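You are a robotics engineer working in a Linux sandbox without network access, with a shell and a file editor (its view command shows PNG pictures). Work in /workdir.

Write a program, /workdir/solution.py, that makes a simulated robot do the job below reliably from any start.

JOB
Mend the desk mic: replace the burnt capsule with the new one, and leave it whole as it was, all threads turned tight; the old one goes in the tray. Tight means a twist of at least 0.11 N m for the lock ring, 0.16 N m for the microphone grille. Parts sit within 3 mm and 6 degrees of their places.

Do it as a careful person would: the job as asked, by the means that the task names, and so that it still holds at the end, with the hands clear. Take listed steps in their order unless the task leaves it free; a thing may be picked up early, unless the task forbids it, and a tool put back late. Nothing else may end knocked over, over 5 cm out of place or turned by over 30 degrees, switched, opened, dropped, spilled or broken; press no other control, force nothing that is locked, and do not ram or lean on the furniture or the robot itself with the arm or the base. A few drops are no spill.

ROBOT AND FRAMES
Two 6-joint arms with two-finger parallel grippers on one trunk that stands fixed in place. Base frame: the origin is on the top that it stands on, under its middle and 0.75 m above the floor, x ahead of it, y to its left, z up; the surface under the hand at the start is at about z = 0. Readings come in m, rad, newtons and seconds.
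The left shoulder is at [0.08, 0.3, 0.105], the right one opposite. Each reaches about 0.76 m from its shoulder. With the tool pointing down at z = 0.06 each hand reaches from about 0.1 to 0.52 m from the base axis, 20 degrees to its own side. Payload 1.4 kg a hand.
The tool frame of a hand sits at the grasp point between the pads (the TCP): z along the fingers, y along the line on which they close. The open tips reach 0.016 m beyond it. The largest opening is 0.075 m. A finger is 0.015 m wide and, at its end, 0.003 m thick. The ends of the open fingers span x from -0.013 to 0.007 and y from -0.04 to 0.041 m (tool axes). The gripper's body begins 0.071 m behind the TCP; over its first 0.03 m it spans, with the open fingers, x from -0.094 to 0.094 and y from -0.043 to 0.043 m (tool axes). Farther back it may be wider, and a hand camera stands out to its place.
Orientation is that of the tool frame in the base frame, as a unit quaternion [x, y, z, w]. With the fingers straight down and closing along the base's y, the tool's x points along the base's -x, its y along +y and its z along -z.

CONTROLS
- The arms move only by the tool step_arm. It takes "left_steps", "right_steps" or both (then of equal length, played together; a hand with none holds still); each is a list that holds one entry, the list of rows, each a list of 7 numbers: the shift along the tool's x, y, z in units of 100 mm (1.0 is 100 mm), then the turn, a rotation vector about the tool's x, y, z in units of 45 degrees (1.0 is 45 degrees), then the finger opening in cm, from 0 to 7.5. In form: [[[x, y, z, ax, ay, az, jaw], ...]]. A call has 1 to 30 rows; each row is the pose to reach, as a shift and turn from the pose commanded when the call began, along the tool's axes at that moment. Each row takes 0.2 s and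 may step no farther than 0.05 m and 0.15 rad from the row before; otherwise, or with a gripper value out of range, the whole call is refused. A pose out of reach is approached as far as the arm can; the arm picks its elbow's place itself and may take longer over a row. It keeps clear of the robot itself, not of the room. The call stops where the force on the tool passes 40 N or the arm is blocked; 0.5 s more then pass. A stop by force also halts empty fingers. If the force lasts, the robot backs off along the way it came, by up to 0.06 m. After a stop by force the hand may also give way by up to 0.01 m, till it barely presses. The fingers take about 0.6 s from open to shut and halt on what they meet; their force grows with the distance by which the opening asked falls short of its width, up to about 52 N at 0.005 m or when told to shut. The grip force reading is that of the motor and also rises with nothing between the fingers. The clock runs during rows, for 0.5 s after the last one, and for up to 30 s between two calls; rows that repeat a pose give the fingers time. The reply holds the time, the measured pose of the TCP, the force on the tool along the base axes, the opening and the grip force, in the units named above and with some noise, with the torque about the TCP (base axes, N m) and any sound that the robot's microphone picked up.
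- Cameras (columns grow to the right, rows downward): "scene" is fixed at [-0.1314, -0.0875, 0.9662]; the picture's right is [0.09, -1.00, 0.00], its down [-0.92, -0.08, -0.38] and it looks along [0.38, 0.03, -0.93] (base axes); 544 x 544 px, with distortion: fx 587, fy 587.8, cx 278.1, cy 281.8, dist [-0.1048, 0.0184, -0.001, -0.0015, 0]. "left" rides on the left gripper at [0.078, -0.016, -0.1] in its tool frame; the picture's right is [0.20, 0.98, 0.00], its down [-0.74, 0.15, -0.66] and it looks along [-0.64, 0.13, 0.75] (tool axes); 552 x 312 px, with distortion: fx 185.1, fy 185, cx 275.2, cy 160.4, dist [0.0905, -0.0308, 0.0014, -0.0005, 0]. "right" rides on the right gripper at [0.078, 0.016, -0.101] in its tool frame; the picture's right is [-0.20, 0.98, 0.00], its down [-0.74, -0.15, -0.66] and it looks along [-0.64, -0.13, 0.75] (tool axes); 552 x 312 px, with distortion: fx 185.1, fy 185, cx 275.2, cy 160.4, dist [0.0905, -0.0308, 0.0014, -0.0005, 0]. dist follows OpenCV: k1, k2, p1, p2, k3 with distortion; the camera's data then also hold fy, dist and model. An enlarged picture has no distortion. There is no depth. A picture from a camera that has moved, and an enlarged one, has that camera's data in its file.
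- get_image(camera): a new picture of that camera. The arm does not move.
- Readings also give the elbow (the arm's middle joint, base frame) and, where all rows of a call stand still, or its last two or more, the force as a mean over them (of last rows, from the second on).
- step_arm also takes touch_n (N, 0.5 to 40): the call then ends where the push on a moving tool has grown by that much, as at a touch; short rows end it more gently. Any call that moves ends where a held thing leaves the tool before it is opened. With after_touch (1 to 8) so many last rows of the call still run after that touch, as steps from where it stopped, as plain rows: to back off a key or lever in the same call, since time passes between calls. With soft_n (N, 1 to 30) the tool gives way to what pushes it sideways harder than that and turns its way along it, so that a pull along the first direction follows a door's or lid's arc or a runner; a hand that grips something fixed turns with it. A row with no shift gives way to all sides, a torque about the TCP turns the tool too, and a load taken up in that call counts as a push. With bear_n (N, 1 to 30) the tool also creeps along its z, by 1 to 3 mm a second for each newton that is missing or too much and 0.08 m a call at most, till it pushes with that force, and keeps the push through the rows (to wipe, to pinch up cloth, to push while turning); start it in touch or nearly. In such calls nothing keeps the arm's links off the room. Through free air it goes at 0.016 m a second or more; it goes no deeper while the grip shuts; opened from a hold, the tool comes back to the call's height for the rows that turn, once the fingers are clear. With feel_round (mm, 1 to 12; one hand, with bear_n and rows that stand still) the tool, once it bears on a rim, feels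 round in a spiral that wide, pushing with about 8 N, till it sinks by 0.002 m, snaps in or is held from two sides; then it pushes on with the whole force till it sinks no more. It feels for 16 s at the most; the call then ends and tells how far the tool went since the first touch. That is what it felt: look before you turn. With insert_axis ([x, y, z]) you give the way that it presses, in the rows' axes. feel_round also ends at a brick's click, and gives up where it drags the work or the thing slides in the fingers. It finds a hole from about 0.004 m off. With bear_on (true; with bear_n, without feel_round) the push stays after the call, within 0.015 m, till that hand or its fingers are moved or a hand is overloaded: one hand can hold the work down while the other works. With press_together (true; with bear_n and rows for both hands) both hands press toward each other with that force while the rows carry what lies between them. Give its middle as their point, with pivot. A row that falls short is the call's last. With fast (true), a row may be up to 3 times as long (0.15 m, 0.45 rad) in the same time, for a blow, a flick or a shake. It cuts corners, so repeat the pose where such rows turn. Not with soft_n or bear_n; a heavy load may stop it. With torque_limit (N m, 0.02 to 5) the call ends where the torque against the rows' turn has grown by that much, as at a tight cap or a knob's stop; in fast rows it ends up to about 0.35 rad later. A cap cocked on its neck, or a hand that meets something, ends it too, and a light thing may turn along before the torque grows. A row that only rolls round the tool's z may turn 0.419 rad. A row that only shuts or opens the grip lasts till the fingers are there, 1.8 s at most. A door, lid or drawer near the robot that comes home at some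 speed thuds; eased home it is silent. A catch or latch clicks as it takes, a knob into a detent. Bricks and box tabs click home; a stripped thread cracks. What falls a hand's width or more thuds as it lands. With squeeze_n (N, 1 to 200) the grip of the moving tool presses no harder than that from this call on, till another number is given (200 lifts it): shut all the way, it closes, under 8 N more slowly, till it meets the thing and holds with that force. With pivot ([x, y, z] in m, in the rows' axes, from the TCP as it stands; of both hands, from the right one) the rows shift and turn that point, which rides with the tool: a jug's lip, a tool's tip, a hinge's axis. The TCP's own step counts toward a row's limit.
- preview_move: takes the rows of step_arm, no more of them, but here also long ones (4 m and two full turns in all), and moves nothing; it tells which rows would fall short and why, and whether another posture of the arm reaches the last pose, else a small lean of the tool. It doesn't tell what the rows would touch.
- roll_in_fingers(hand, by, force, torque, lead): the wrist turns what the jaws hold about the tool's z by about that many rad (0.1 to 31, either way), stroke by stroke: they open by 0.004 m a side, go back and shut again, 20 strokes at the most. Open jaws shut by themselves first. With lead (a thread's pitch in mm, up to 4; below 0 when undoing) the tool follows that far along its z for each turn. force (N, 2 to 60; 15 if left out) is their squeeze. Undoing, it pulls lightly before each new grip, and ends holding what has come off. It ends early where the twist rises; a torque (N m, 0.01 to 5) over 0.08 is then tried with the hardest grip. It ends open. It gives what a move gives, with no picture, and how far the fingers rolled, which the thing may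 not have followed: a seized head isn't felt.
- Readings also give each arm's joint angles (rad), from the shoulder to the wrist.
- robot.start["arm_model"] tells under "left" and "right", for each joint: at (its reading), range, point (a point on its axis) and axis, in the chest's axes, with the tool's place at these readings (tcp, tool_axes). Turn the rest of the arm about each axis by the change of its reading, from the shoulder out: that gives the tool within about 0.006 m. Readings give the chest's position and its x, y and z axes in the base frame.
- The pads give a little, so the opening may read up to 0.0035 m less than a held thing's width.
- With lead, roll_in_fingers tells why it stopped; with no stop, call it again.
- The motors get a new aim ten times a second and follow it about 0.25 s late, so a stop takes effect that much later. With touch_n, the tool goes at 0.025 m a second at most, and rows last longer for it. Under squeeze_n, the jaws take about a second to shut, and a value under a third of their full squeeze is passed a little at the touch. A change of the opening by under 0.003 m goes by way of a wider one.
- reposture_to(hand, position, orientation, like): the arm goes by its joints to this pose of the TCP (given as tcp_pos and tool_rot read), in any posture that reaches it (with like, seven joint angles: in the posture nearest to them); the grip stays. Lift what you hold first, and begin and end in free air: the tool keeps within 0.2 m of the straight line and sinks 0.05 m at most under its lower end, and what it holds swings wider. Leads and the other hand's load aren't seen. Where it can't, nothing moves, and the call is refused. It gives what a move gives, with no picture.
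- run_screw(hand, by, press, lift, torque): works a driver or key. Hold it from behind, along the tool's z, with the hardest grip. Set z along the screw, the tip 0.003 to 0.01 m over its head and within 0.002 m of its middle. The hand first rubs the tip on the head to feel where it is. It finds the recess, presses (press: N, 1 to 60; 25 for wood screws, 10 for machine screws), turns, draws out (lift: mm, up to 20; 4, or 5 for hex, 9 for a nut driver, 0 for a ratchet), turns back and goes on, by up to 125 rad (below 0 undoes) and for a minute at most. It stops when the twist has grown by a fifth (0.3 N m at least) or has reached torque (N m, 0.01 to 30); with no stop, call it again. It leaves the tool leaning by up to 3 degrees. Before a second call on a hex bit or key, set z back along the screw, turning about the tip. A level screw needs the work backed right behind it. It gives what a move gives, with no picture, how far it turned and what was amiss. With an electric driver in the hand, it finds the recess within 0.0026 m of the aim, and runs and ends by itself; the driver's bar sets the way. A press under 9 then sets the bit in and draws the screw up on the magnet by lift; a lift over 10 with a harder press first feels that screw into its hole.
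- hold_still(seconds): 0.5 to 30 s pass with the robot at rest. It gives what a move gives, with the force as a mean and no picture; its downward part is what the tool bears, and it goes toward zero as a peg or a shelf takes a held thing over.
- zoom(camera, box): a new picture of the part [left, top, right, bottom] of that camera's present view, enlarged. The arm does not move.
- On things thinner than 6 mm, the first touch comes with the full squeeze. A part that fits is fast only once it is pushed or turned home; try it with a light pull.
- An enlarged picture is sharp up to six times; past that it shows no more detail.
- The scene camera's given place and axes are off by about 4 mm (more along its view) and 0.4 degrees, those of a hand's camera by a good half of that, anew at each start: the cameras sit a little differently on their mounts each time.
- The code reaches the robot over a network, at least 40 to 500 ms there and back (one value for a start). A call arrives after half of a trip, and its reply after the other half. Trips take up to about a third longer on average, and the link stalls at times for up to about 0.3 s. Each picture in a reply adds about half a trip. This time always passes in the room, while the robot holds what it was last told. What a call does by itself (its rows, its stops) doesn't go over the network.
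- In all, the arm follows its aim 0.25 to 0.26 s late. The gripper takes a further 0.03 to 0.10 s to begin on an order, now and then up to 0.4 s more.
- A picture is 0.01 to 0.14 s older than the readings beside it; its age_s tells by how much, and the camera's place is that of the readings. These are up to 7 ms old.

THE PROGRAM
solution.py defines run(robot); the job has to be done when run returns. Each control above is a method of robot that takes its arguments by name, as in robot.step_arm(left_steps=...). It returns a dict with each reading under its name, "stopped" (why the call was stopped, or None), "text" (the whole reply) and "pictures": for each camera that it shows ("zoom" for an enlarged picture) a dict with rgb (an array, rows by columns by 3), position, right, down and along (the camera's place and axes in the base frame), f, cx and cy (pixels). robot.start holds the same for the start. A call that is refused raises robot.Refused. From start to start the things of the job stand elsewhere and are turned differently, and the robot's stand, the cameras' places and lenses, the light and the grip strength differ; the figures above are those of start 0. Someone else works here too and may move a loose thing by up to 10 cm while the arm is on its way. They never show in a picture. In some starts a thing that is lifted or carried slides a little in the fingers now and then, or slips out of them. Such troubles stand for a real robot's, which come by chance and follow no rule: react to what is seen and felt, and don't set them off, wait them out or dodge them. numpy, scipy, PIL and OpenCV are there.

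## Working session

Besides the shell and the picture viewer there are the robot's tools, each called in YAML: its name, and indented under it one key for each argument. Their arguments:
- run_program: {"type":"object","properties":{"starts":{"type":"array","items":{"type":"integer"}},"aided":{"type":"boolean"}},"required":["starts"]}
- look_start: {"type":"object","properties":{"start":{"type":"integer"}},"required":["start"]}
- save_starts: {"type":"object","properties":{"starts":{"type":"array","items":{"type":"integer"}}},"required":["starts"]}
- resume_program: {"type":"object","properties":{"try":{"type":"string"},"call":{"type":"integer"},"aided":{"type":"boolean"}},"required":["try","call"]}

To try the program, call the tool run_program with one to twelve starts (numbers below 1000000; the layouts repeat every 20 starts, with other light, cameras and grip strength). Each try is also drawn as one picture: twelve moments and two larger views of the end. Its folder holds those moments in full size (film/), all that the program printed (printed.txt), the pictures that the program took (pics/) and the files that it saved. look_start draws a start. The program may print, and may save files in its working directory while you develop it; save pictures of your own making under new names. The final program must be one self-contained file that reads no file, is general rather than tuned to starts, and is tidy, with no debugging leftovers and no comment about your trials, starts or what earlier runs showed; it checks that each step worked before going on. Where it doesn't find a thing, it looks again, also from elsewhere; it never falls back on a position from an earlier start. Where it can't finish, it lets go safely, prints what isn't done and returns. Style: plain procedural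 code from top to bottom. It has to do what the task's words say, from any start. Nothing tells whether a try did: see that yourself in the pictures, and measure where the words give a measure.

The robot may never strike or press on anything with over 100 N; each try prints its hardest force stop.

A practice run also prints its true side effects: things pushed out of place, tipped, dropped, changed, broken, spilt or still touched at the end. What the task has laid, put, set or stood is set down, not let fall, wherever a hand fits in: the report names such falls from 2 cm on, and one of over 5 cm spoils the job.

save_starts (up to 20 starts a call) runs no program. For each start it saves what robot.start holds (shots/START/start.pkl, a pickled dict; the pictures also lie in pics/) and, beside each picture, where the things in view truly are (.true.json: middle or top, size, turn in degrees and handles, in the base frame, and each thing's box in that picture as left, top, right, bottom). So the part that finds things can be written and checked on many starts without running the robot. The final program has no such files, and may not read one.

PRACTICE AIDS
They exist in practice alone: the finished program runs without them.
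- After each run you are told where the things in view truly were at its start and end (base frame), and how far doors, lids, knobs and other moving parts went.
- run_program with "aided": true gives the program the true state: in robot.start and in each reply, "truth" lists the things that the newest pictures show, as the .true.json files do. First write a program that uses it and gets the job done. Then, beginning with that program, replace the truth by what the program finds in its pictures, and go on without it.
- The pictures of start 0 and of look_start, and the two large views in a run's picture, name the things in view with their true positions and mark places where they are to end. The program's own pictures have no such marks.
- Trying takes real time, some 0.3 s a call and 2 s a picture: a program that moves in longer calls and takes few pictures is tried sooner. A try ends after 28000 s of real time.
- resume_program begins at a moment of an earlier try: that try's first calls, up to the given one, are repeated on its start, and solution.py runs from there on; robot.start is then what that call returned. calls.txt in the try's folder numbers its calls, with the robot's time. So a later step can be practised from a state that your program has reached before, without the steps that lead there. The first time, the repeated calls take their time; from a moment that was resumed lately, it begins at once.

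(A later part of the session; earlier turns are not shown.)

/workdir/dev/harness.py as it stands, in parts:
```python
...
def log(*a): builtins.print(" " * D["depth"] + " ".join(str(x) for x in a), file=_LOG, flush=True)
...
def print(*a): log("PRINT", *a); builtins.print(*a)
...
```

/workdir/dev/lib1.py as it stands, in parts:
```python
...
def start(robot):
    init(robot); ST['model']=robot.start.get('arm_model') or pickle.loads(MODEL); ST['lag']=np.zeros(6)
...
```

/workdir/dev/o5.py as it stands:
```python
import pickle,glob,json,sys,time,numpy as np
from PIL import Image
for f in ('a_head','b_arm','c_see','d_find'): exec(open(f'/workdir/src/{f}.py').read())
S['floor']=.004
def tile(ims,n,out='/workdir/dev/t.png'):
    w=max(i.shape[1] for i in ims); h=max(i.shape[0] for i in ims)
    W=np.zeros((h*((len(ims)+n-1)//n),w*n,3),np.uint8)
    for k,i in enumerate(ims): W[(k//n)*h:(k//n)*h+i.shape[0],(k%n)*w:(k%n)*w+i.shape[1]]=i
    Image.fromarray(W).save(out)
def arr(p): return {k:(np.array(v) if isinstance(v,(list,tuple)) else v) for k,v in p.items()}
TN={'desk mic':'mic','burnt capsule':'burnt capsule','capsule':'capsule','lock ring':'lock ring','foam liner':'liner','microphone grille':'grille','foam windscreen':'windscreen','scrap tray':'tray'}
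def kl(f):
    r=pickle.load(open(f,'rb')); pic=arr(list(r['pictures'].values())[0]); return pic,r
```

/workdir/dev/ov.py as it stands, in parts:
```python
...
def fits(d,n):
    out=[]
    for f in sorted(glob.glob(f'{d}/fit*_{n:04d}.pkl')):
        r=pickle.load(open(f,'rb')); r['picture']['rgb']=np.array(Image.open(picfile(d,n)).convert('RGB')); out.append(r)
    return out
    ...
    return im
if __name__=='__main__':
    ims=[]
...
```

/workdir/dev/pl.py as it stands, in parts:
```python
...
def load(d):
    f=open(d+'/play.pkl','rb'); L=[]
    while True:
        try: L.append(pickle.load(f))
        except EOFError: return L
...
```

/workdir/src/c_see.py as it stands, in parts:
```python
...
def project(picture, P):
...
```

```bash
cd /workdir && cat > dev/lg.sh <<'E'
#!/bin/bash
# lg.sh run pattern before after [nth]
f=/workdir/runs/$1/log.txt; n=$(grep -n -E "$2" $f | sed -n ${5:-1}p | cut -d: -f1)
sed -n "$((n-$3)),$((n+$4))p" $f | sed -E 's/along as the tool got//; s/ \(right hand\)//; s/ T \[[^]]*\]//; s/ +/ /g; s/\[ /[/g; s/\{.touch_n.: 5\}/t/; s/ rows / r/; s/stopped in row/stop/; s/ \[0\.[0-9]+, 0\.[0-9]+\]$//; s/ moved .*//' | cut -c1-${W:-150}
E
chmod +x dev/lg.sh; dev/lg.sh 020_start3 "PRINT" 7 12 1; echo; dev/lg.sh 020_start3 "PRINT" 12 26 2; grep "T wind" runs/020_start3/log.txt | tail -12 | cut -c1-50 | tr -s ' ' | tr '\n' ';'
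```

```text
 #110 213.6 r6 t [274.4 -299.3 43.8] yaw 0 F [0.0, -0.6, -0.5] w 43.4 33 stop 2: TOUCH 
 T grille (283, -298, 38) -11.0 1
 #111 214.8 r1 [273.9 -298.9 43.9] yaw 0 F [0.2, -0.6, -0.3] w 69.3 0 
 T grille (283, -298, 37) -10.0 0
 #112 217.3 r9 [272.1 -298.6 99.5] yaw -0 F [0.0, 0.2, -0.7] w 69.3 0 
 fit#113 ['grill'] share 0.23 [266.8 -298. 12.7] axis [-0. -0.]
 !! set_down Trouble the grille does not stand
PRINT Trying again, since the grille does not stand
>> recover (grille)
 #114 218.8 r1 [272.1 -298.6 99.5] yaw -0 F [0.4, -0.8, -0.9] w 69.3 0 
 #115 221.3 r9 [272.5 -298. 188.2] yaw 0 F [0.0, 0.8, -0.4] w 69.3 0 
 #116 224.2 r10 [220.4 -86.8 181.7] yaw 53 F [-2.2, -1.9, -1.1] w 69.3 0 
 fit#117 ['mic', 'burnt', 'lock ', 'liner'] share 0.90 [219.7 -87. 8.9] axis [0.1 0.2]
 fit#118 ['grill'] share 0.19 [226.5 -86.5 81.9] axis [0.1 0.1]
== checkpoint 01 118 zero [3. 0.1 -0. ] mount [77.1 16.5 -101.5] far 0.326 floor 0.0086
>>>> remove grille
#119 228.2 r10 [270.3 -301.5 164.2] yaw 0 F [-0.8, 0.0, -0.2] w 69.3 0 
fit#120 ['grill'] share 0.22 [268. -299.2 12.7] axis [0. 0.]
#121 230.3 r4 [270.7 -301.5 164.6] yaw 0 F [-1.3, -0.3, -0.8] w 69.3 0 
<< spot (0.4375, (grille[270. -303. 8.6]))

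fit#479 ['grill'] share 0.75 [217.3 -90.7 82.6] axis [0.4 0.1]
<< seat_error (0.0002558, 0.0004894)
== checkpoint 09 479 zero [3. 0.1 -0. ] mount [77.1 16.5 -101.5] far 0.326 floor 0.0086
>>>> refit windscreen
>> pick_up (windscreen)
 #480 852.5 r1 [217.7 -89.2 175.1] yaw -46 F [-0.7, -1.0, -0.7] w 74.5 0 
 #481 856.5 r16 [270.3 52.8 181.9] yaw 59 F [-0.7, -1.4, -1.0] w 74.5 0 
 fit#482 ['winds'] share 1.00 [271.4 53.1 9.3] axis [0. -0.5]
 #483 859.6 r9 [270.8 52.3 88.6] yaw 59 F [-1.1, -1.6, -1.3] w 74.5 0 
 T wind (224, 86, 33) -82.0 0
 fit#484 ['winds'] share 0.19 [267. 62.7 11.8] axis [0.1 0. ]
 !! pick_up Trouble the windscreen is not where it was
PRINT Trying again, since the windscreen is not where it was
>> recover (windscreen)
 #485 861.0 r1 [270.8 52.3 88.6] yaw 59 F [-2.2, -2.6, -0.1] w 74.5 0 
 #486 863.8 r10 [273.1 51. 186.3] yaw 59 F [0.6, 1.7, 0.2] w 74.5 0 
 #487 866.2 r8 [211.6 -96.4 192.6] yaw 53 F [0.4, 0.8, 0.7] w 74.5 0 
 fit#488 ['mic', 'capsu', 'lock ', 'liner', 'grill'] share 0.96 [219.1 -92.5 8.7] axis [0.2 0. ]
 fit#489 ['winds'] share 0.15 [214.1 -87.9 98.8] axis [0.1 0.1]
== checkpoint 09 489 zero [3. 0.1 -0. ] mount [77.1 16.5 -101.5] far 0.326 floor 0.0086
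>>>> refit windscreen
>> pick_up (windscreen)
 #490 868.3 r1 [211.6 -96.4 192.6] yaw 53 F [0.7, 1.8, -0.2] w 74.5 0 
 #491 870.7 r8 [274.1 52. 180. ] yaw 59 F [-2.1, -2.5, -1.5] w 74.5 0 
 fit#492 ['winds'] share 0.19 [267.5 69. 10.2] axis [0.1 -0. ]
 #493 872.9 r4 [273.8 52.3 181.5] yaw 59 F [1.3, 1.5, 1.1] w 74.5 0 
 << spot (0.6342, (windscreen[214. 92. 8.6]))
 #495 875.2 r4 [210.1 89.3 174.7] yaw 69 F [-0.8, -2.3, -0.5] w 74.5 0 
 fit#496 ['winds'] share 1.00 [213.2 87.6 12.7] axis [0.2 -0.4]
 #497 878.0 r8 [212.1 83.2 88.6] yaw 68 F [-0.5, 0.8, 0.7] w 74.5 0 
 #498 879.6 r4 [213.5 91. 91.4] yaw 69 F [-1.1, -2.4, -0.1] w 74.5 0 
 #499 881.2 r4 [213.1 85.3 85.7] yaw 68 F [-0.2, -1.1, -1.1] w 74.5 0 
 !! pick_up Trouble the hand can't get to its place
PRINT Trying again, since the hand can't get to its place
>> recover (windscreen)
 #500 882.1 r1 [213.4 85.2 85.7] yaw 68 F [0.1, 0.9, -0.5] w 74.5 0 
 #501 885.0 r10 [213.8 80.7 195. ] yaw 68 F [-1.1, -0.2, -0.4] w 74.5 0 
 #502 887.5 r8 [213.8 -95.7 191. ] yaw 53 F [0.0, 0.8, -0.7] w 74.5 0 
 fit#503 ['mic', 'capsu', 'lock ', 'liner', 'grill'] share 0.98 [219.3 -91.9 8.6] axis [0.1 -0. ]
 T wind (229, -85, 183) -153.0 2 [0.155, 0.21]; T wind (275, 50, 182) -83.0 13 [0.147, 0.217]; T wind (280, 57, 76) -83.0 1 [0.049, 0.103]; T wind (280, 53, 53) -84.0 2 [0.025, 0.08]; T wind (282, 53, 33) -84.0 1 [0.006, 0.06]; T wind (281, 53, 34) -84.0 1 [0.006, 0.061]; T wind (281, 53, 34) -84.0 1 [0.007, 0.061]; T wind (282, 53, 33) -84.0 0 [0.006, 0.059]; T wind (282, 52, 33) -84.0 0 [0.006, 0.059]; T wind (282, 53, 33) -84.0 0 [0.006, 0.059]; T wind (282, 52, 33) -84.0 0 [0.006, 0.059]; T wind (224, 86, 33) -82.0 0 [0.006, 0.059];
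```

```bash
cd /workdir && W=120 dev/lg.sh 020_start6 "PRINT" 14 0 1; echo; W=120 dev/lg.sh 020_start6 "PRINT" 14 0 2; echo;  W=120 dev/lg.sh 020_start6 "PRINT" 16 0 3; echo; W=120 dev/lg.sh 020_start6 "PRINT" 12 0 4; echo; W=120 dev/lg.sh 020_start6 "PRINT" 9 0 5; echo; W=120 dev/lg.sh 020_start8 "PRINT" 9 0 1
```

```text
 T ring (271, 98, 32) 49.0 1
 #192 417.0 r10 t [278.9 94.2 42. ] yaw 61 F [-0.9, -1.8, -0.3] w 35.0 32 stop 3: TOUCH 
 T ring (270, 97, 28) 49.0 1
 #193 418.4 r9 t [280.3 95.3 44.5] yaw 61 F [0.8, 1.6, 0.3] w 35.0 32 stop 2: TOUCH 
 T ring (271, 98, 31) 49.0 1
 #194 420.0 r10 t [280.1 95. 42.2] yaw 61 F [0.2, -1.2, -0.1] w 35.0 32 stop 2: TOUCH 
 T ring (270, 98, 29) 49.0 1
 #195 421.6 r10 t [279.7 95. 40. ] yaw 61 F [-0.7, -1.4, 0.0] w 35.0 32 stop 3: TOUCH 
 T ring (270, 98, 26) 49.0 1
 #196 423.1 r9 t [280.9 95.4 37.8] yaw 60 F [3.1, 5.8, 1.3] w 35.0 32 stop 2: TOUCH 
 T ring (271, 98, 24) 49.0 1
 #197 424.7 r8 t [280.3 94. 34.9] yaw 61 F [0.4, 1.3, -0.1] w 35.0 32 stop 3: TOUCH 
 T ring (270, 97, 21) 49.0 1
 !! set_down Trouble the lock ring could not be set down
PRINT Trying again, since the lock ring could not be set down

 #240 512.1 r10 t [232.4 164.1 63.1] yaw 69 F [0.5, 3.7, -0.9] w 21.0 16 stop 1: TOUCH 
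 T burnt (224, 169, 42) -70.0 11
 #241 513.6 r10 t [232.2 164. 58.8] yaw 69 F [0.0, 1.1, 0.1] w 21.0 16 stop 2: TOUCH 
 T burnt (224, 169, 38) -70.0 11
 #242 515.1 r9 t [231.7 163.8 58.5] yaw 69 F [0.8, 1.7, 0.9] w 21.0 16 stop 2: TOUCH 
 T burnt (223, 168, 37) -70.0 10
 #243 516.2 r9 t [232.7 163.7 55.7] yaw 69 F [-1.7, -1.8, -1.3] w 21.0 16 stop 1: TOUCH 
 T burnt (223, 168, 34) -70.0 10
 #244 517.4 r8 t [230.4 164.7 63.3] yaw 69 F [-1.6, -4.9, -0.3] w 21.0 16 stop 1: TOUCH 
 T burnt (224, 169, 43) -70.0 11
 #245 518.8 r10 t [232.7 162.8 57.3] yaw 69 F [1.0, 1.4, -0.5] w 21.0 16 stop 2: TOUCH 
 T burnt (224, 168, 36) -70.0 11
 !! set_down Trouble the burnt capsule could not be set down
 !! put_in_tray Trouble the burnt capsule could not be set down
PRINT Trying again, since the burnt capsule could not be set down

 #270 562.0 r6 [232.5 166.1 120. ] yaw 69 F [-0.5, -0.3, -0.8] w 45.9 0 
 #271 566.9 r19 [331.3 -250. 123.6] yaw 55 F [-1.1, 0.3, 0.2] w 45.9 0 
 fit#272 ['capsu'] share 0.90 [327.1 -255.9 2.4] axis [-0. -0.1]
 #273 570.2 r7 [323.6 -258. 62.1] yaw 55 F [-0.3, -0.3, 1.1] w 45.9 0 
 #274 572.0 r4 [325.3 -256.6 61.8] yaw 55 F [-1.7, -1.3, 0.4] w 45.9 0 
 #275 573.8 r4 [329.9 -255.3 62.9] yaw 54 F [1.3, -0.1, 0.1] w 45.9 0 
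 fit#276 ['capsu'] share 0.79 [328. -253.2 3.2] axis [-0.2 -0.3]
 #277 576.6 r6 t [326.3 -256.4 57.6] yaw 55 F [-1.8, -0.6, -0.4] w 45.9 0 stop 4: TOUCH 
 #278 578.4 r5 t [325.6 -254.7 56.5] yaw 55 F [-1.0, 0.3, 0.4] w 45.9 0 stop 4: TOUCH 
 #279 580.1 r5 t [325.8 -253.9 55.1] yaw 55 F [0.1, -0.2, 0.7] w 45.9 0 stop 3: TOUCH 
 #280 581.8 r4 t [325.6 -254. 54.9] yaw 55 F [0.1, -0.4, -0.5] w 45.9 0 stop 2: TOUCH 
 #281 583.4 r4 t [324.5 -255. 54.1] yaw 55 F [1.0, 0.5, -0.2] w 45.9 0 stop 3: TOUCH 
 #282 585.1 r4 t [323.8 -254.7 51.5] yaw 55 F [0.0, 0.3, 0.5] w 45.9 0 stop 3: TOUCH 
 #283 586.9 r4 t [324.2 -254.3 49.7] yaw 55 F [-0.7, 0.2, 0.5] w 45.9 0 stop 4: TOUCH 
 #284 588.6 r3 t [322.7 -255.3 47.5] yaw 55 F [1.3, 0.1, -0.9] w 45.9 0 stop 3: TOUCH 
 !! pick_up Trouble the capsule is not where it was
PRINT Trying again, since the capsule is not where it was

 #293 604.9 r7 [329. -253.8 62.5] yaw 55 F [0.3, 0.7, 0.5] w 45.9 0 
 #294 606.7 r4 [327.1 -255.7 60. ] yaw 54 F [1.8, 0.6, -0.2] w 45.9 0 
 fit#295 ['capsu'] share 0.78 [327.9 -254.3 3. ] axis [-0.2 -0.3]
 #296 609.6 r6 t [325.6 -254.8 51.8] yaw 55 F [-0.8, 0.3, -0.1] w 45.9 0 stop 5: TOUCH 
 #297 611.2 r4 t [325.2 -254.5 51.1] yaw 55 F [0.6, -0.5, 0.4] w 45.9 0 stop 3: TOUCH 
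 #298 613.0 r4 t [324. -255.1 48.4] yaw 55 F [0.1, -1.1, 0.9] w 45.9 0 stop 4: TOUCH 
 #299 614.5 r3 t [322.5 -256.1 46.9] yaw 54 F [-0.3, 0.0, -0.8] w 45.9 0 stop 3: TOUCH 
 #300 616.3 r3 t [324.4 -254.5 46.5] yaw 55 F [-0.5, 0.0, 0.1] w 45.9 0 stop 3: TOUCH 
 #301 618.0 r3 t [323.6 -254.4 46. ] yaw 55 F [0.4, 0.4, 0.1] w 45.9 0 stop 3: TOUCH 
 #302 620.0 r3 t [322.4 -254.4 42.6] yaw 55 F [0.6, -1.0, -1.3] w 45.9 0 stop 3: TOUCH 
 #303 621.8 r2 t [324.4 -255.3 42.6] yaw 54 F [-0.7, -0.5, 0.4] w 45.9 0 stop 2: TOUCH 
 !! pick_up Trouble the capsule is not where it was
PRINT Trying again, since the capsule is not where it was

 #345 693.5 r4 t [275.5 90.8 40. ] yaw 61 F [1.4, 4.0, 0.9] w 59.9 0 stop 2: TOUCH 
 #346 695.0 r4 t [275.8 88.8 34.1] yaw 61 F [-1.1, -1.6, -0.9] w 59.9 0 stop 2: TOUCH 
 #347 696.5 r3 t [275.1 90.2 31.8] yaw 61 F [-1.3, -1.9, -0.4] w 59.9 0 stop 3: TOUCH 
 #348 698.1 r2 t [275.7 90.4 27.9] yaw 61 F [-0.1, -1.5, -0.8] w 59.9 0 stop 2: TOUCH 
 #349 699.9 r4 t [275.2 89.1 27.6] yaw 61 F [0.1, -0.7, -0.4] w 59.9 0 stop 4: TOUCH 
 #350 701.3 r4 t [274.5 88.2 26.1] yaw 61 F [-2.2, -5.0, -0.9] w 59.9 0 stop 2: TOUCH 
 #351 702.8 r4 t [276.1 91. 28.5] yaw 61 F [2.9, 5.5, 1.2] w 59.9 0 stop 3: TOUCH 
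 #352 704.4 r4 t [275.1 87.2 23.6] yaw 61 F [-2.6, -3.4, 0.0] w 59.9 0 stop 3: TOUCH 
 !! pick_up Trouble the lock ring is not where it was
PRINT Trying again, since the lock ring is not where it was

 #255 405.9 r1 [243.3 -184.8 146.8] yaw 32 F [-0.3, -0.5, -0.7] w 59.9 0 
 #256 408.4 r9 [294.7 -5.4 147.2] yaw 51 F [0.8, 1.0, 1.3] w 59.9 0 
 fit#257 ['lock '] share 0.87 [293. -4.2 5.5] axis [0. -0.1]
 #258 411.2 r10 [292.6 -6.5 45.2] yaw 52 F [-0.2, -0.2, 1.3] w 59.9 0 
 T ring (208, -8, 12) 63.0 0
 #259 412.6 r4 [290.8 -4.9 41.8] yaw 51 F [-0.7, -1.2, -1.1] w 59.9 0 
 #260 414.0 r4 [295.2 -3.6 42.1] yaw 52 F [-0.1, 0.5, 0.3] w 59.9 0 
 fit#261 ['lock '] share 0.00 [294.1 -8.8 5.6] axis [-0. 0.]
 !! pick_up Trouble the lock ring is not where it was
PRINT Trying again, since the lock ring is not where it was
```

```bash
cd /workdir && grep -m1 "checkpoint 05" runs/020_start6/log.txt; ls runs/020_start6/film; grep -n "free_spot" runs/020_start6/log.txt; python3 - <<'E'
import json,glob
t=json.load(open(glob.glob('/workdir/shots/6/pics/*scene.true.json')[0]))
t=t if isinstance(t,list) else t.get('things',t)
for x in t:
    if any(k in x['name'] for k in ('leaflet','board','scale','stand','easel')): print(x)
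E
cat runs/020_start6/calls.txt | awk '$1>=270 && $1<=312 {printf "%s:%s ",$1,$2}'
```

```text
== checkpoint 05 268 zero [-2.2  0.5 -2.7] mount [ 81.5  13.7 -99.6] far 0.346 floor 0.0044
00_0s.png
01_51s.png
02_88s.png
03_131s.png
04_196s.png
05_281s.png
06_439s.png
07_558s.png
08_725s.png
09_857s.png
10_1006s.png
11_1159s.png
45:<< free_spot (windscreen[ 250.  -220.     4.4], 7.834)
149:<< free_spot (grille[270.   20.    4.4], 26.73)
190:<< free_spot (liner[ 258.  -340.     4.4], -11.42)
299:<< free_spot (lock ring[278.   92.    4.4], 60.92)
334:<< free_spot (lock ring[278.   92.    4.4], 60.92)
270:562.0 271:566.9 272:567.4 273:570.2 274:572.0 275:573.8 276:574.3 277:576.6 278:578.4 279:580.1 280:581.8 281:583.4 282:585.1 283:586.9 284:588.6 285:589.8 286:593.2 287:596.0 288:596.4 289:597.3 290:598.7 291:601.7 292:602.1 293:604.9 294:606.7 295:607.3 296:609.6 297:611.2 298:613.0 299:614.5 300:616.3 301:618.0 302:620.0 303:621.8 304:623.1 305:626.4 306:629.2 307:629.7 308:630.6 309:632.1 310:635.0 311:635.5 312:638.3 
```

View /workdir/runs/020_start6/film.png

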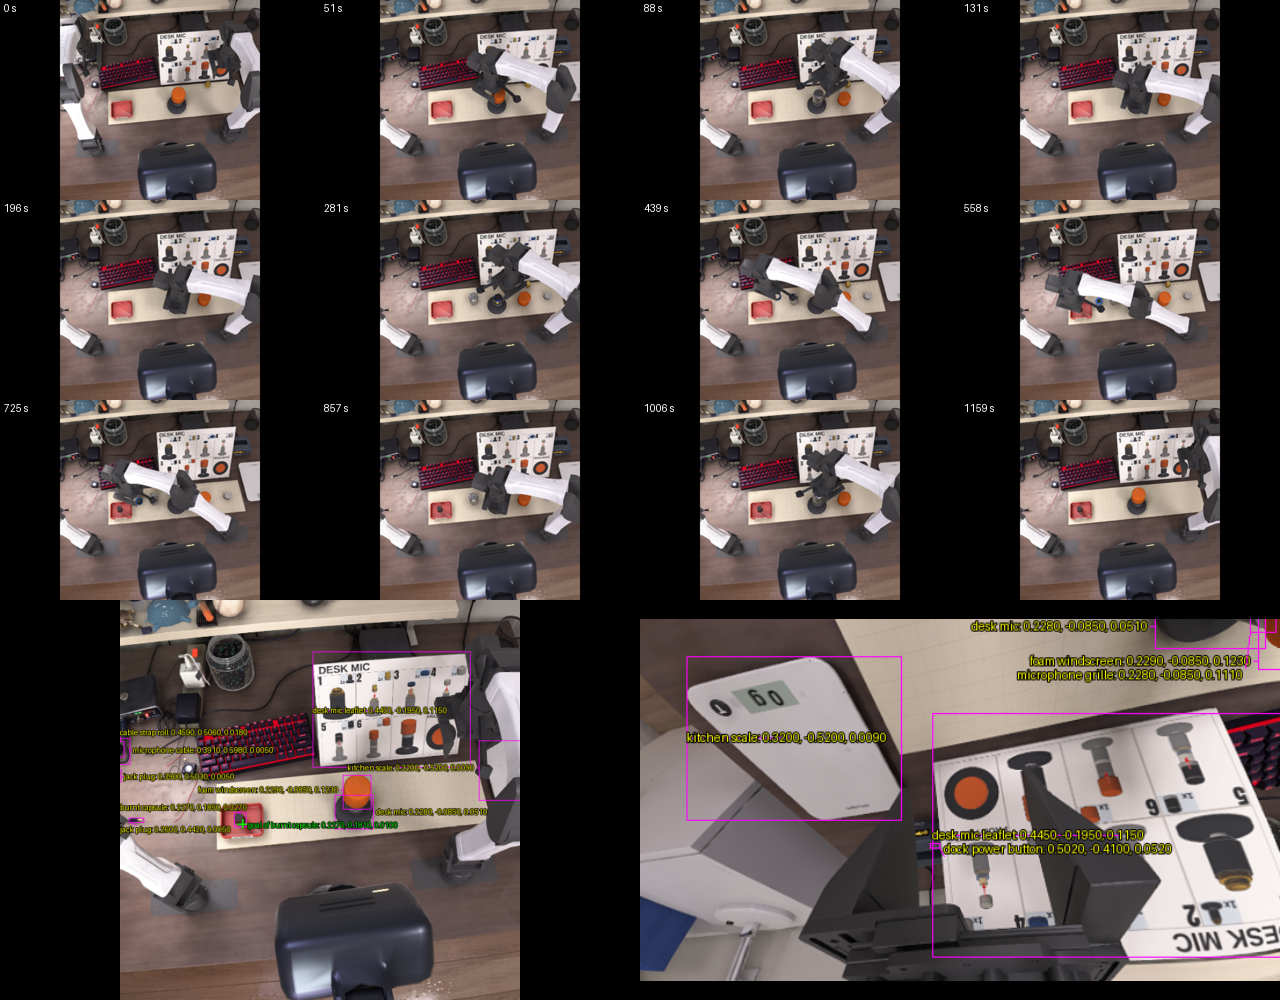

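```bash
cd /workdir && ls shots/6/pics; python3 - <<'E'
import json,glob
for f in glob.glob('/workdir/shots/6/pics/*scene*true.json'):
    t=json.load(open(f))
    t=t if isinstance(t,list) else [v for v in t.values() if isinstance(v,list)][0]
    for x in t:
        if any(k in x['name'] for k in ('leaflet','board','scale','stand','easel')): print(x)
E
python3 dev/ov.py 020_start6 276 295 $(grep -o "fit#3[0-9]* \['capsu'\]" runs/020_start6/log.txt | cut -c5-7 | sed -n 1,2p | tail -1)
```

```text
000_left.json
000_left.png
000_left.true.json
000_right.json
000_right.png
000_right.true.json
000_scene.json
000_scene.png
000_scene.true.json
```

```bash
cd /workdir && python3 - <<'E'
import json,glob
for f in glob.glob('/workdir/shots/6/pics/*true.json'):
    t=json.load(open(f))
    t=t if isinstance(t,list) else [v for v in t.values() if isinstance(v,list)][0]
    for x in t:
        if any(k in x['name'] for k in ('leaflet','board','scale','stand','easel')): print(x)
E
```

```text
(no output)
```

View /workdir/dev/t.png

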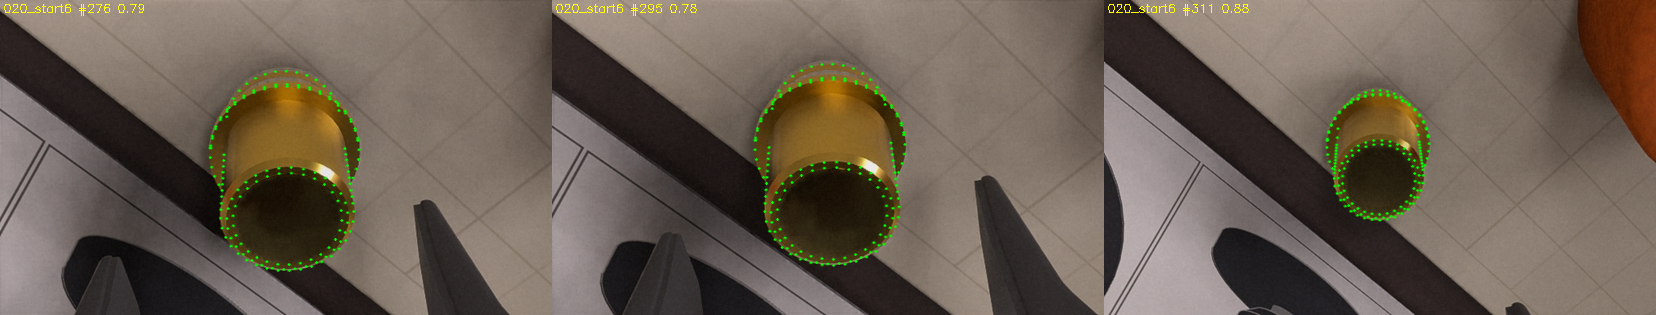

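```bash
cd /workdir && cat > dev/q3.py <<'E'
exec(open('/workdir/dev/ov.py').read().split("if __name__")[0])
d='/workdir/runs/020_start6'; ims=[]
for n in (272,276,292,295,311,314,316):
    F=fits(d,n)
    if not F: continue
    pic=F[0]['picture']; x,y=np.mgrid[.40:.30:-.0005,-.22:-.30:-.0005]
    im=cv2.remap(pic['rgb'],*[a.astype(np.float32) for a in np.moveaxis(project(pic,np.dstack([x,y,0*x+0.0])),2,0)],1)
    cv2.putText(im,str(n),(3,12),0,.4,(255,255,0))
    for k in range(0,200,20): im[k,:6]=255
    ims.append(im)
tile([cv2.resize(i,None,fx=1.4,fy=1.4) for i in ims],7)
E
python3 dev/q3.py; python3 -c "
import json
t=json.load(open('/workdir/shots/6/pics/000_scene.true.json')); print(str(t)[:300])"; grep -l leaflet shots/*/pics/*.true.json | head -3; python3 -c "
import json,glob
f=[f for f in glob.glob('/workdir/shots/*/pics/*.true.json') if 'leaflet' in open(f).read()][0]
t=json.load(open(f)); t=t if isinstance(t,list) else [v for v in t.values() if isinstance(v,list)][0]
print([x for x in t if 'leaflet' in x['name']])"
```

```text
{'time_s': 0.0, 'things': [{'name': 'capsule', 'centre': [0.317, -0.251, 0.023], 'size': [0.027, 0.027, 0.034], 'yaw': 105.0, 'tilt': 0, 'foot_top_z': [0.006, 0.04], 'box': [395, 220, 410, 239]}, {'name': 'foam windscreen', 'centre': [0.231, -0.085, 0.123], 'size': [0.058, 0.058, 0.053], 'yaw': -90.
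shots/11/pics/000_left.true.json
shots/11/pics/000_right.true.json
shots/11/pics/000_scene.true.json
[{'name': 'desk mic leaflet', 'centre': [0.433, -0.297, 0.115], 'size': [0.355, 0.173, 0.231], 'yaw': -90.0, 'tilt': 0, 'foot_top_z': [0.0, 0.231], 'box': [78, 14, 278, 250]}]
```

View /workdir/dev/t.png

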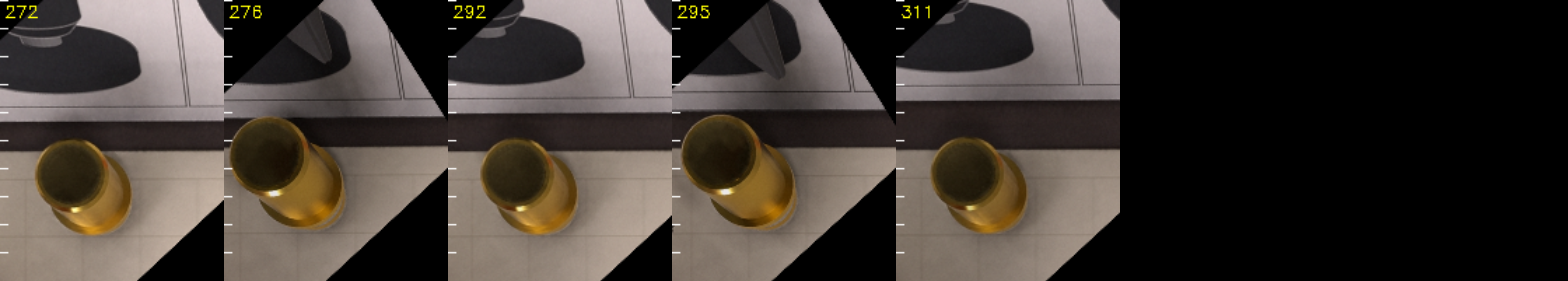

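```bash
cd /workdir && cat > dev/q4.py <<'E'
exec(open('/workdir/dev/o5.py').read())
ims=[]
for s in (11,8,2):
    st=pickle.load(open(f'/workdir/shots/{s}/start.pkl','rb')); pic=arr(st['pictures']['scene']); y0={11:-.297,8:-.297,2:-.247}[s]
    im=cv2.resize(pic['rgb'],None,fx=2,fy=2,interpolation=cv2.INTER_CUBIC)
    for x,c in ((.52,(255,0,0)),(.48,(0,255,0)),(.44,(0,255,255))):
        P=np.array([(.3465,y0-.1775,0),(x,y0-.1775,.231),(x,y0+.1775,.231),(.3465,y0+.1775,0)])
        cv2.polylines(im,[np.int32(project(pic,P)*2+.5)],True,c,1)
    ims.append(im[80:520,500:1088])
tile(ims,3)
E
python3 dev/q4.py
```

```text
(no output)
```

View /workdir/dev/t.png

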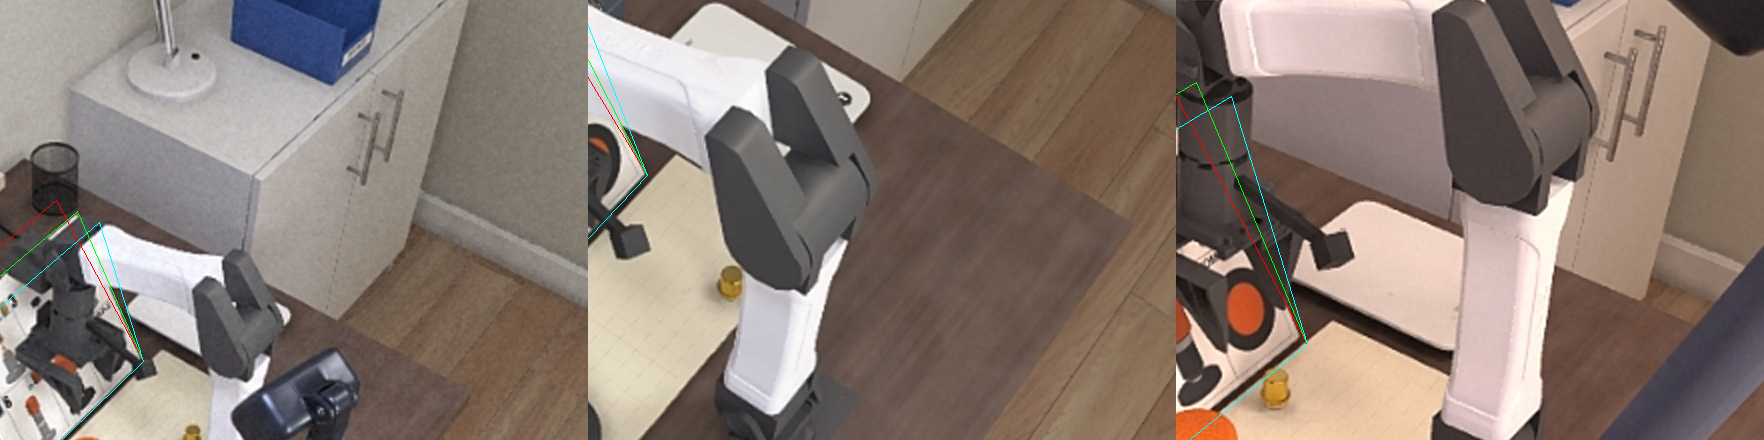

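```bash
cd /workdir && wc -l src/*.py && cat src/a_head.py src/b_arm.py
```

```text
   74 src/a_head.py
  191 src/b_arm.py
  264 src/c_see.py
   89 src/d_find.py
  199 src/e_reach.py
  343 src/f_job.py
 1160 total
"""Mends the desk mic with the right arm.

The mic is taken apart from the top, its parts are stood on the board, the burnt capsule
goes in the tray, and everything goes back round the new capsule. All parts are round, so
each is located by fitting the edges of its profile to a picture from the hand's camera.
"""
import cv2
import numpy as np
from scipy.optimize import least_squares, lsq_linear

UP = np.array([0.0, 0.0, 1.0])
S = {}  # what is known of the robot and of the things on the board


class Trouble(Exception):
    """A step did not work."""


class Slipped(Trouble):
    """The held part has left the fingers."""


# ---------------------------------------------------------------- the parts

def profile(*points):
    """Rows of (radius in mm, height in mm, 1 where the corner shows as a line)."""
    return np.array(points, float) * [1e-3, 1e-3, 1]


def shoulder(radius, height, rounding):
    return [(radius - rounding * (1 - np.cos(t)), height - rounding * (1 - np.sin(t)), 0)
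            for t in np.linspace(0, np.pi / 2, 4)]


def dome(radius, height, rounding):
    return profile((0, 0, 0), (radius, 0, 0), *shoulder(radius, height, rounding), (0, height, 0))


CAPSULE = profile((0, 0, 0), (10, 0, 0), (11, 1, 0), (11, 12, 0), (13.6, 12, 0), (13.6, 12.8, 1),
                  (11.05, 12.8, 0), (11.05, 33, 0), (10, 34, 1), (9, 34, 1), (0, 34, 0))
SHAPE = {
    "mic": profile((0, 0, 0), (46, 0, 0), *shoulder(46, 11.3, 2.5), (7.5, 11.3, 0), (7.5, 23, 0),
                   (14, 23, 0), (22.75, 30, 0), (22.75, 73.8, 1), (19.8, 73.8, 1), (19.8, 80.4, 0),
                   (18.55, 82, 1), (14.6, 82, 1), (14.6, 88.5, 0), (13.7, 90, 1), (12, 90, 1),
                   (0, 90, 0)),
    "burnt capsule": CAPSULE,
    "capsule": CAPSULE,
    "lock ring": profile((0, 0, 0), (18, 0, 0), (18, 11.2, 0), (17.5, 12, 1), (11.4, 12, 1),
                         (0, 12, 0)),
    "liner": dome(17.1, 26, 3.5),
    "grille": dome(22.4, 62.1, 6),
    "windscreen": dome(28.85, 53.1, 5.3),
}
# A part's tones less those of the board.
COLOUR = {"mic": (-0.6, -0.57, -0.4), "burnt capsule": (-0.65, -0.7, -0.6),
          "capsule": (-0.06, -0.23, -0.85), "lock ring": (-1.1, -0.45, 0.4),
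          "liner": (-0.2, -0.12, 0.03), "grille": (-0.5, -0.53, -0.45),
          "windscreen": (0.48, -0.38, -1.28)}
# Height of a part's foot over the mic's foot when it is home.
SEAT = {"mic": 0.0, "burnt capsule": 0.078, "capsule": 0.078, "lock ring": 0.083,
        "liner": 0.095, "grille": 0.074, "windscreen": 0.090}
# Height of the TCP over a part's foot, width at the pads and squeeze when it is held.
GRASP = {"burnt capsule": (0.036, 0.022, 20), "capsule": (0.036, 0.022, 20),
         "lock ring": (0.0185, 0.036, 38), "liner": (0.021, 0.0345, 14),
         "grille": (0.030, 0.045, 38), "windscreen": (0.024, 0.058, 14)}
# How near to the mic's axis a part is brought before it is lowered.
PLAY = {"capsule": 0.0008, "lock ring": 0.0006, "liner": 0.001, "grille": 0.0012,
        "windscreen": 0.0015}
RING_LIP = 0.022  # height over its seat just before the ring's lip meets the capsule
TIGHT = {"lock ring": 0.11, "grille": 0.16}  # N m
THREAD, PITCH = 0.003, 0.001  # of both threads
TURNS = 360 * THREAD / PITCH  # degrees
SWING = 110  # degrees that the wrist rolls to either side
TRAY_FLOOR = 0.004

# ---------------------------------------------------------------- the arm

JOINTS = [0, 1, 3, 4, 5, 6]
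STICK = np.array([4, 8.5, 8.5, 7.5, 7.5, 6.5]) * 1e-3  # how far friction lets a joint trail, rad
STIFF = np.array([80, 80, 80, 10, 10, 10.0])  # N m / rad
TIP = 0.016


def unit(v):
    return v / np.linalg.norm(v)


def turn(vector):
    return cv2.Rodrigues(np.asarray(vector, float))[0]


def angle(R):
    return cv2.Rodrigues(R)[0].ravel()


def down(yaw, axis=UP):
    """The tool pointing down along axis, with its camera looking towards yaw (degrees)."""
    return turn(np.cross(UP, axis)) @ turn(UP * np.radians(yaw)) @ np.diag([-1.0, 1, -1])


def call(control, **arguments):
    reply = getattr(S["robot"], control)(**arguments)
    if "right_width" in reply:
        S["reading"] = reply
    return reply


def joints(hand="right"):
    return np.array(S["reading"][hand + "_joint angles"])[JOINTS]


def forward(q, hand="right"):
    """TCP, tool axes and Jacobian at these joint angles."""
    model = S["model"][hand]
    R, shift = np.eye(3), S["chest"]
    axes, points = [], []
    for i, value in zip(JOINTS, q):
        axis, point = unit(np.array(model["axis"][i])), np.array(model["point"][i])
        axes.append(R @ axis)
        points.append(R @ point + shift)
        R = R @ turn(axis * (value - model["at"][i]))
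        shift = points[-1] - R @ point
    p = R @ model["tcp"] + shift
    left, _, right = np.linalg.svd(np.array(model["tool_axes"]).T)
    return p, R @ left @ right, np.r_[np.cross(axes, p - points).T, np.transpose(axes)]


def pose():
    """Where the hand is, with the measured errors of its wrist joints taken out."""
    return forward(joints() + S["zero"])[:2]


def heading():
    R = pose()[1]
    return np.degrees(np.arctan2(-R[1, 0], -R[0, 0]))


def azimuth(p):
    x, y = np.subtract(p[:2], S["model"]["right"]["point"][0][:2])
    return np.degrees(np.arctan2(y, x))


def solve(p, R, q, pivot, hand="right"):
    """Joint angles for a pose. Where a joint runs out, the hand leans outwards about a point
    pivot beyond the TCP."""
    low, high = np.array(S["model"][hand]["range"])[JOINTS].T + [[0.02], [-0.02]]
    low[2] = 0.5
    high[3] -= max(0, S["zero"][3]) + 0.06 * max(0, 1.3 - q[2])
    for _ in range(40):
        p0, R0, J = forward(q + S["zero"], hand)
        lever = R0[:, 2] * pivot
        weight = 0.2 * (np.eye(3) - 0.99 * np.outer(J[3:, 3], J[3:, 3]))
        A = np.r_[J[:3] + np.cross(J[3:].T, lever).T, weight @ J[3:]]
        error = np.r_[p + R[:, 2] * pivot - p0 - lever, weight @ angle(R @ R0.T)]
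        step = lsq_linear(A, error, (low - q, high - q), "bvls").x
        q = q + step * 0.25 / max(0.25, abs(step).max())
        if abs(step).max() < 1e-4:
            break
    return q


def play(aims, hand="right", **options):
    """Takes the commanded joints through aims, of which the first is the present command."""
    path = [aims[0]]
    for q in aims[1:]:
        start = path[-1]
        (p0, R0, _), (p1, R1, _) = forward(start, hand), forward(q, hand)
        count = max(np.linalg.norm(p1 - p0) / 0.04,
                    np.linalg.norm(angle(R0.T @ R1)) / (0.42 if options.get("fast") else 0.145))
        path += list(np.linspace(start, q, int(count) + 2)[1:])
    for first in range(0, len(path) - 1, 30):
        (p0, R0, _), *poses = [forward(q, hand) for q in path[first:first + 31]]
        rows = [[*(R0.T @ (p - p0) * 10), *(angle(R0.T @ R) / (np.pi / 4)), S["jaw"][hand]]
                for p, R, _ in poses]
        stopped = call("step_arm", **{hand + "_steps": [rows]}, **options)["stopped"]
        if stopped:
            return stopped
    return None


def overhang():
    """How far the fingertips, or the foot of the part that they hold, lie beyond the TCP."""
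    return S["held"]["foot"][2] if S["held"] else TIP


def off_by(p, R):
    here, axes = pose()
    return np.linalg.norm(p - here + (R - axes)[:, 2] * overhang())


def follow(poses, press=0.0, lead=0.9, **options):
    """Moves through poses, leading each joint by its friction and pushing down with press (N).
    Returns why it was stopped, or None."""
    start = last = joints()
    lag, moved = np.clip(S["lag"], -1.3 * STICK, 1.3 * STICK), np.zeros(6, bool)
    aims = [start + S["lag"]]
    for p, R in poses:
        q = solve(p, R, last, overhang())
        moving = abs(q - last) > 0.0012
        lag = np.where(moving, np.sign(q - last) * STICK * lead, lag)
        last, moved = np.where(moving, q, last), moved | moving
        aims.append(last + lag - forward(q)[2][2] * press / STIFF)
    if len(poses) == 1:
        aims[1:] = [aims[0] + (aims[1] - aims[0]) * part for part in (0.5, 0.85, 1, 1)]
    elif not options and not press:
        aims.append(aims[-1])
    stopped = play(aims, **options)
    left_over = aims[-1] - joints()
    if stopped:
        S["lag"] = np.zeros(6)
    elif press:
        S["lag"] = left_over
    else:
        slid = np.where(moved, np.sign(lag) * STICK * 0.85, lag)
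        S["lag"] = np.where(abs(joints() - start) > 0.0015, slid,
                            np.clip(left_over, -1.3 * STICK, 1.3 * STICK))
    if S["held"] and (stopped and "left the" in stopped or not holds(S["held"]["name"])):
        raise Slipped("the %s slipped out of the fingers" % S["held"]["name"])
    return stopped


def move(p, R=None, step=0.02, **options):
    """Moves the hand on a straight line."""
    p0, R0 = pose()
    R = R0 if R is None else R
    swing = angle(R @ R0.T)
    if np.linalg.norm(swing) > 1:
        yaw = np.degrees(np.arctan2(-R[1, 0], -R[0, 0]))
        change = (yaw - azimuth(p) + 180) % 360 - (heading() - azimuth(p0) + 180) % 360
        spin = UP * np.radians(change + azimuth(p) - azimuth(p0))
    else:
        spin = np.zeros(3)
    swing = angle(R @ (turn(spin) @ R0).T)
    count = 1 + int(max(np.linalg.norm(p - p0) / step,
                        np.linalg.norm(spin + swing) / (0.26 if options.get("fast") else 0.13)))
    parts = np.arange(1, count + 1) / count
    return follow([(p0 + (p - p0) * t, turn(swing * t) @ turn(spin * t) @ R0) for t in parts],
                  **options)


def settle(p, R, within=0.0008):
    """Moves the hand to a pose and trims off what friction leaves over."""
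    for attempt in range(3):
        stopped = move(p, R, step=0.012, lead=0.75 if attempt else 0.9)
        if stopped or off_by(p, R) < within:
            break
    if stopped or off_by(p, R) > 0.006:
        raise Trouble("the hand can't get to its place")


def ease():
    """Takes the load off the joints."""
    if (abs(S["lag"]) > 1.4 * STICK).any():
        play([joints() + S["lag"], joints()])
        S["lag"] = np.zeros(6)


def jaws(width, **options):
    S["jaw"]["right"] = float(np.clip(width * 100, 0, 7.5))
    call("step_arm", right_steps=[[[0, 0, 0, 0, 0, 0, S["jaw"]["right"]]]], **options)


def holds(name):
    return -0.004 < S["reading"]["right_width"] - GRASP[name][1] < 0.003
```

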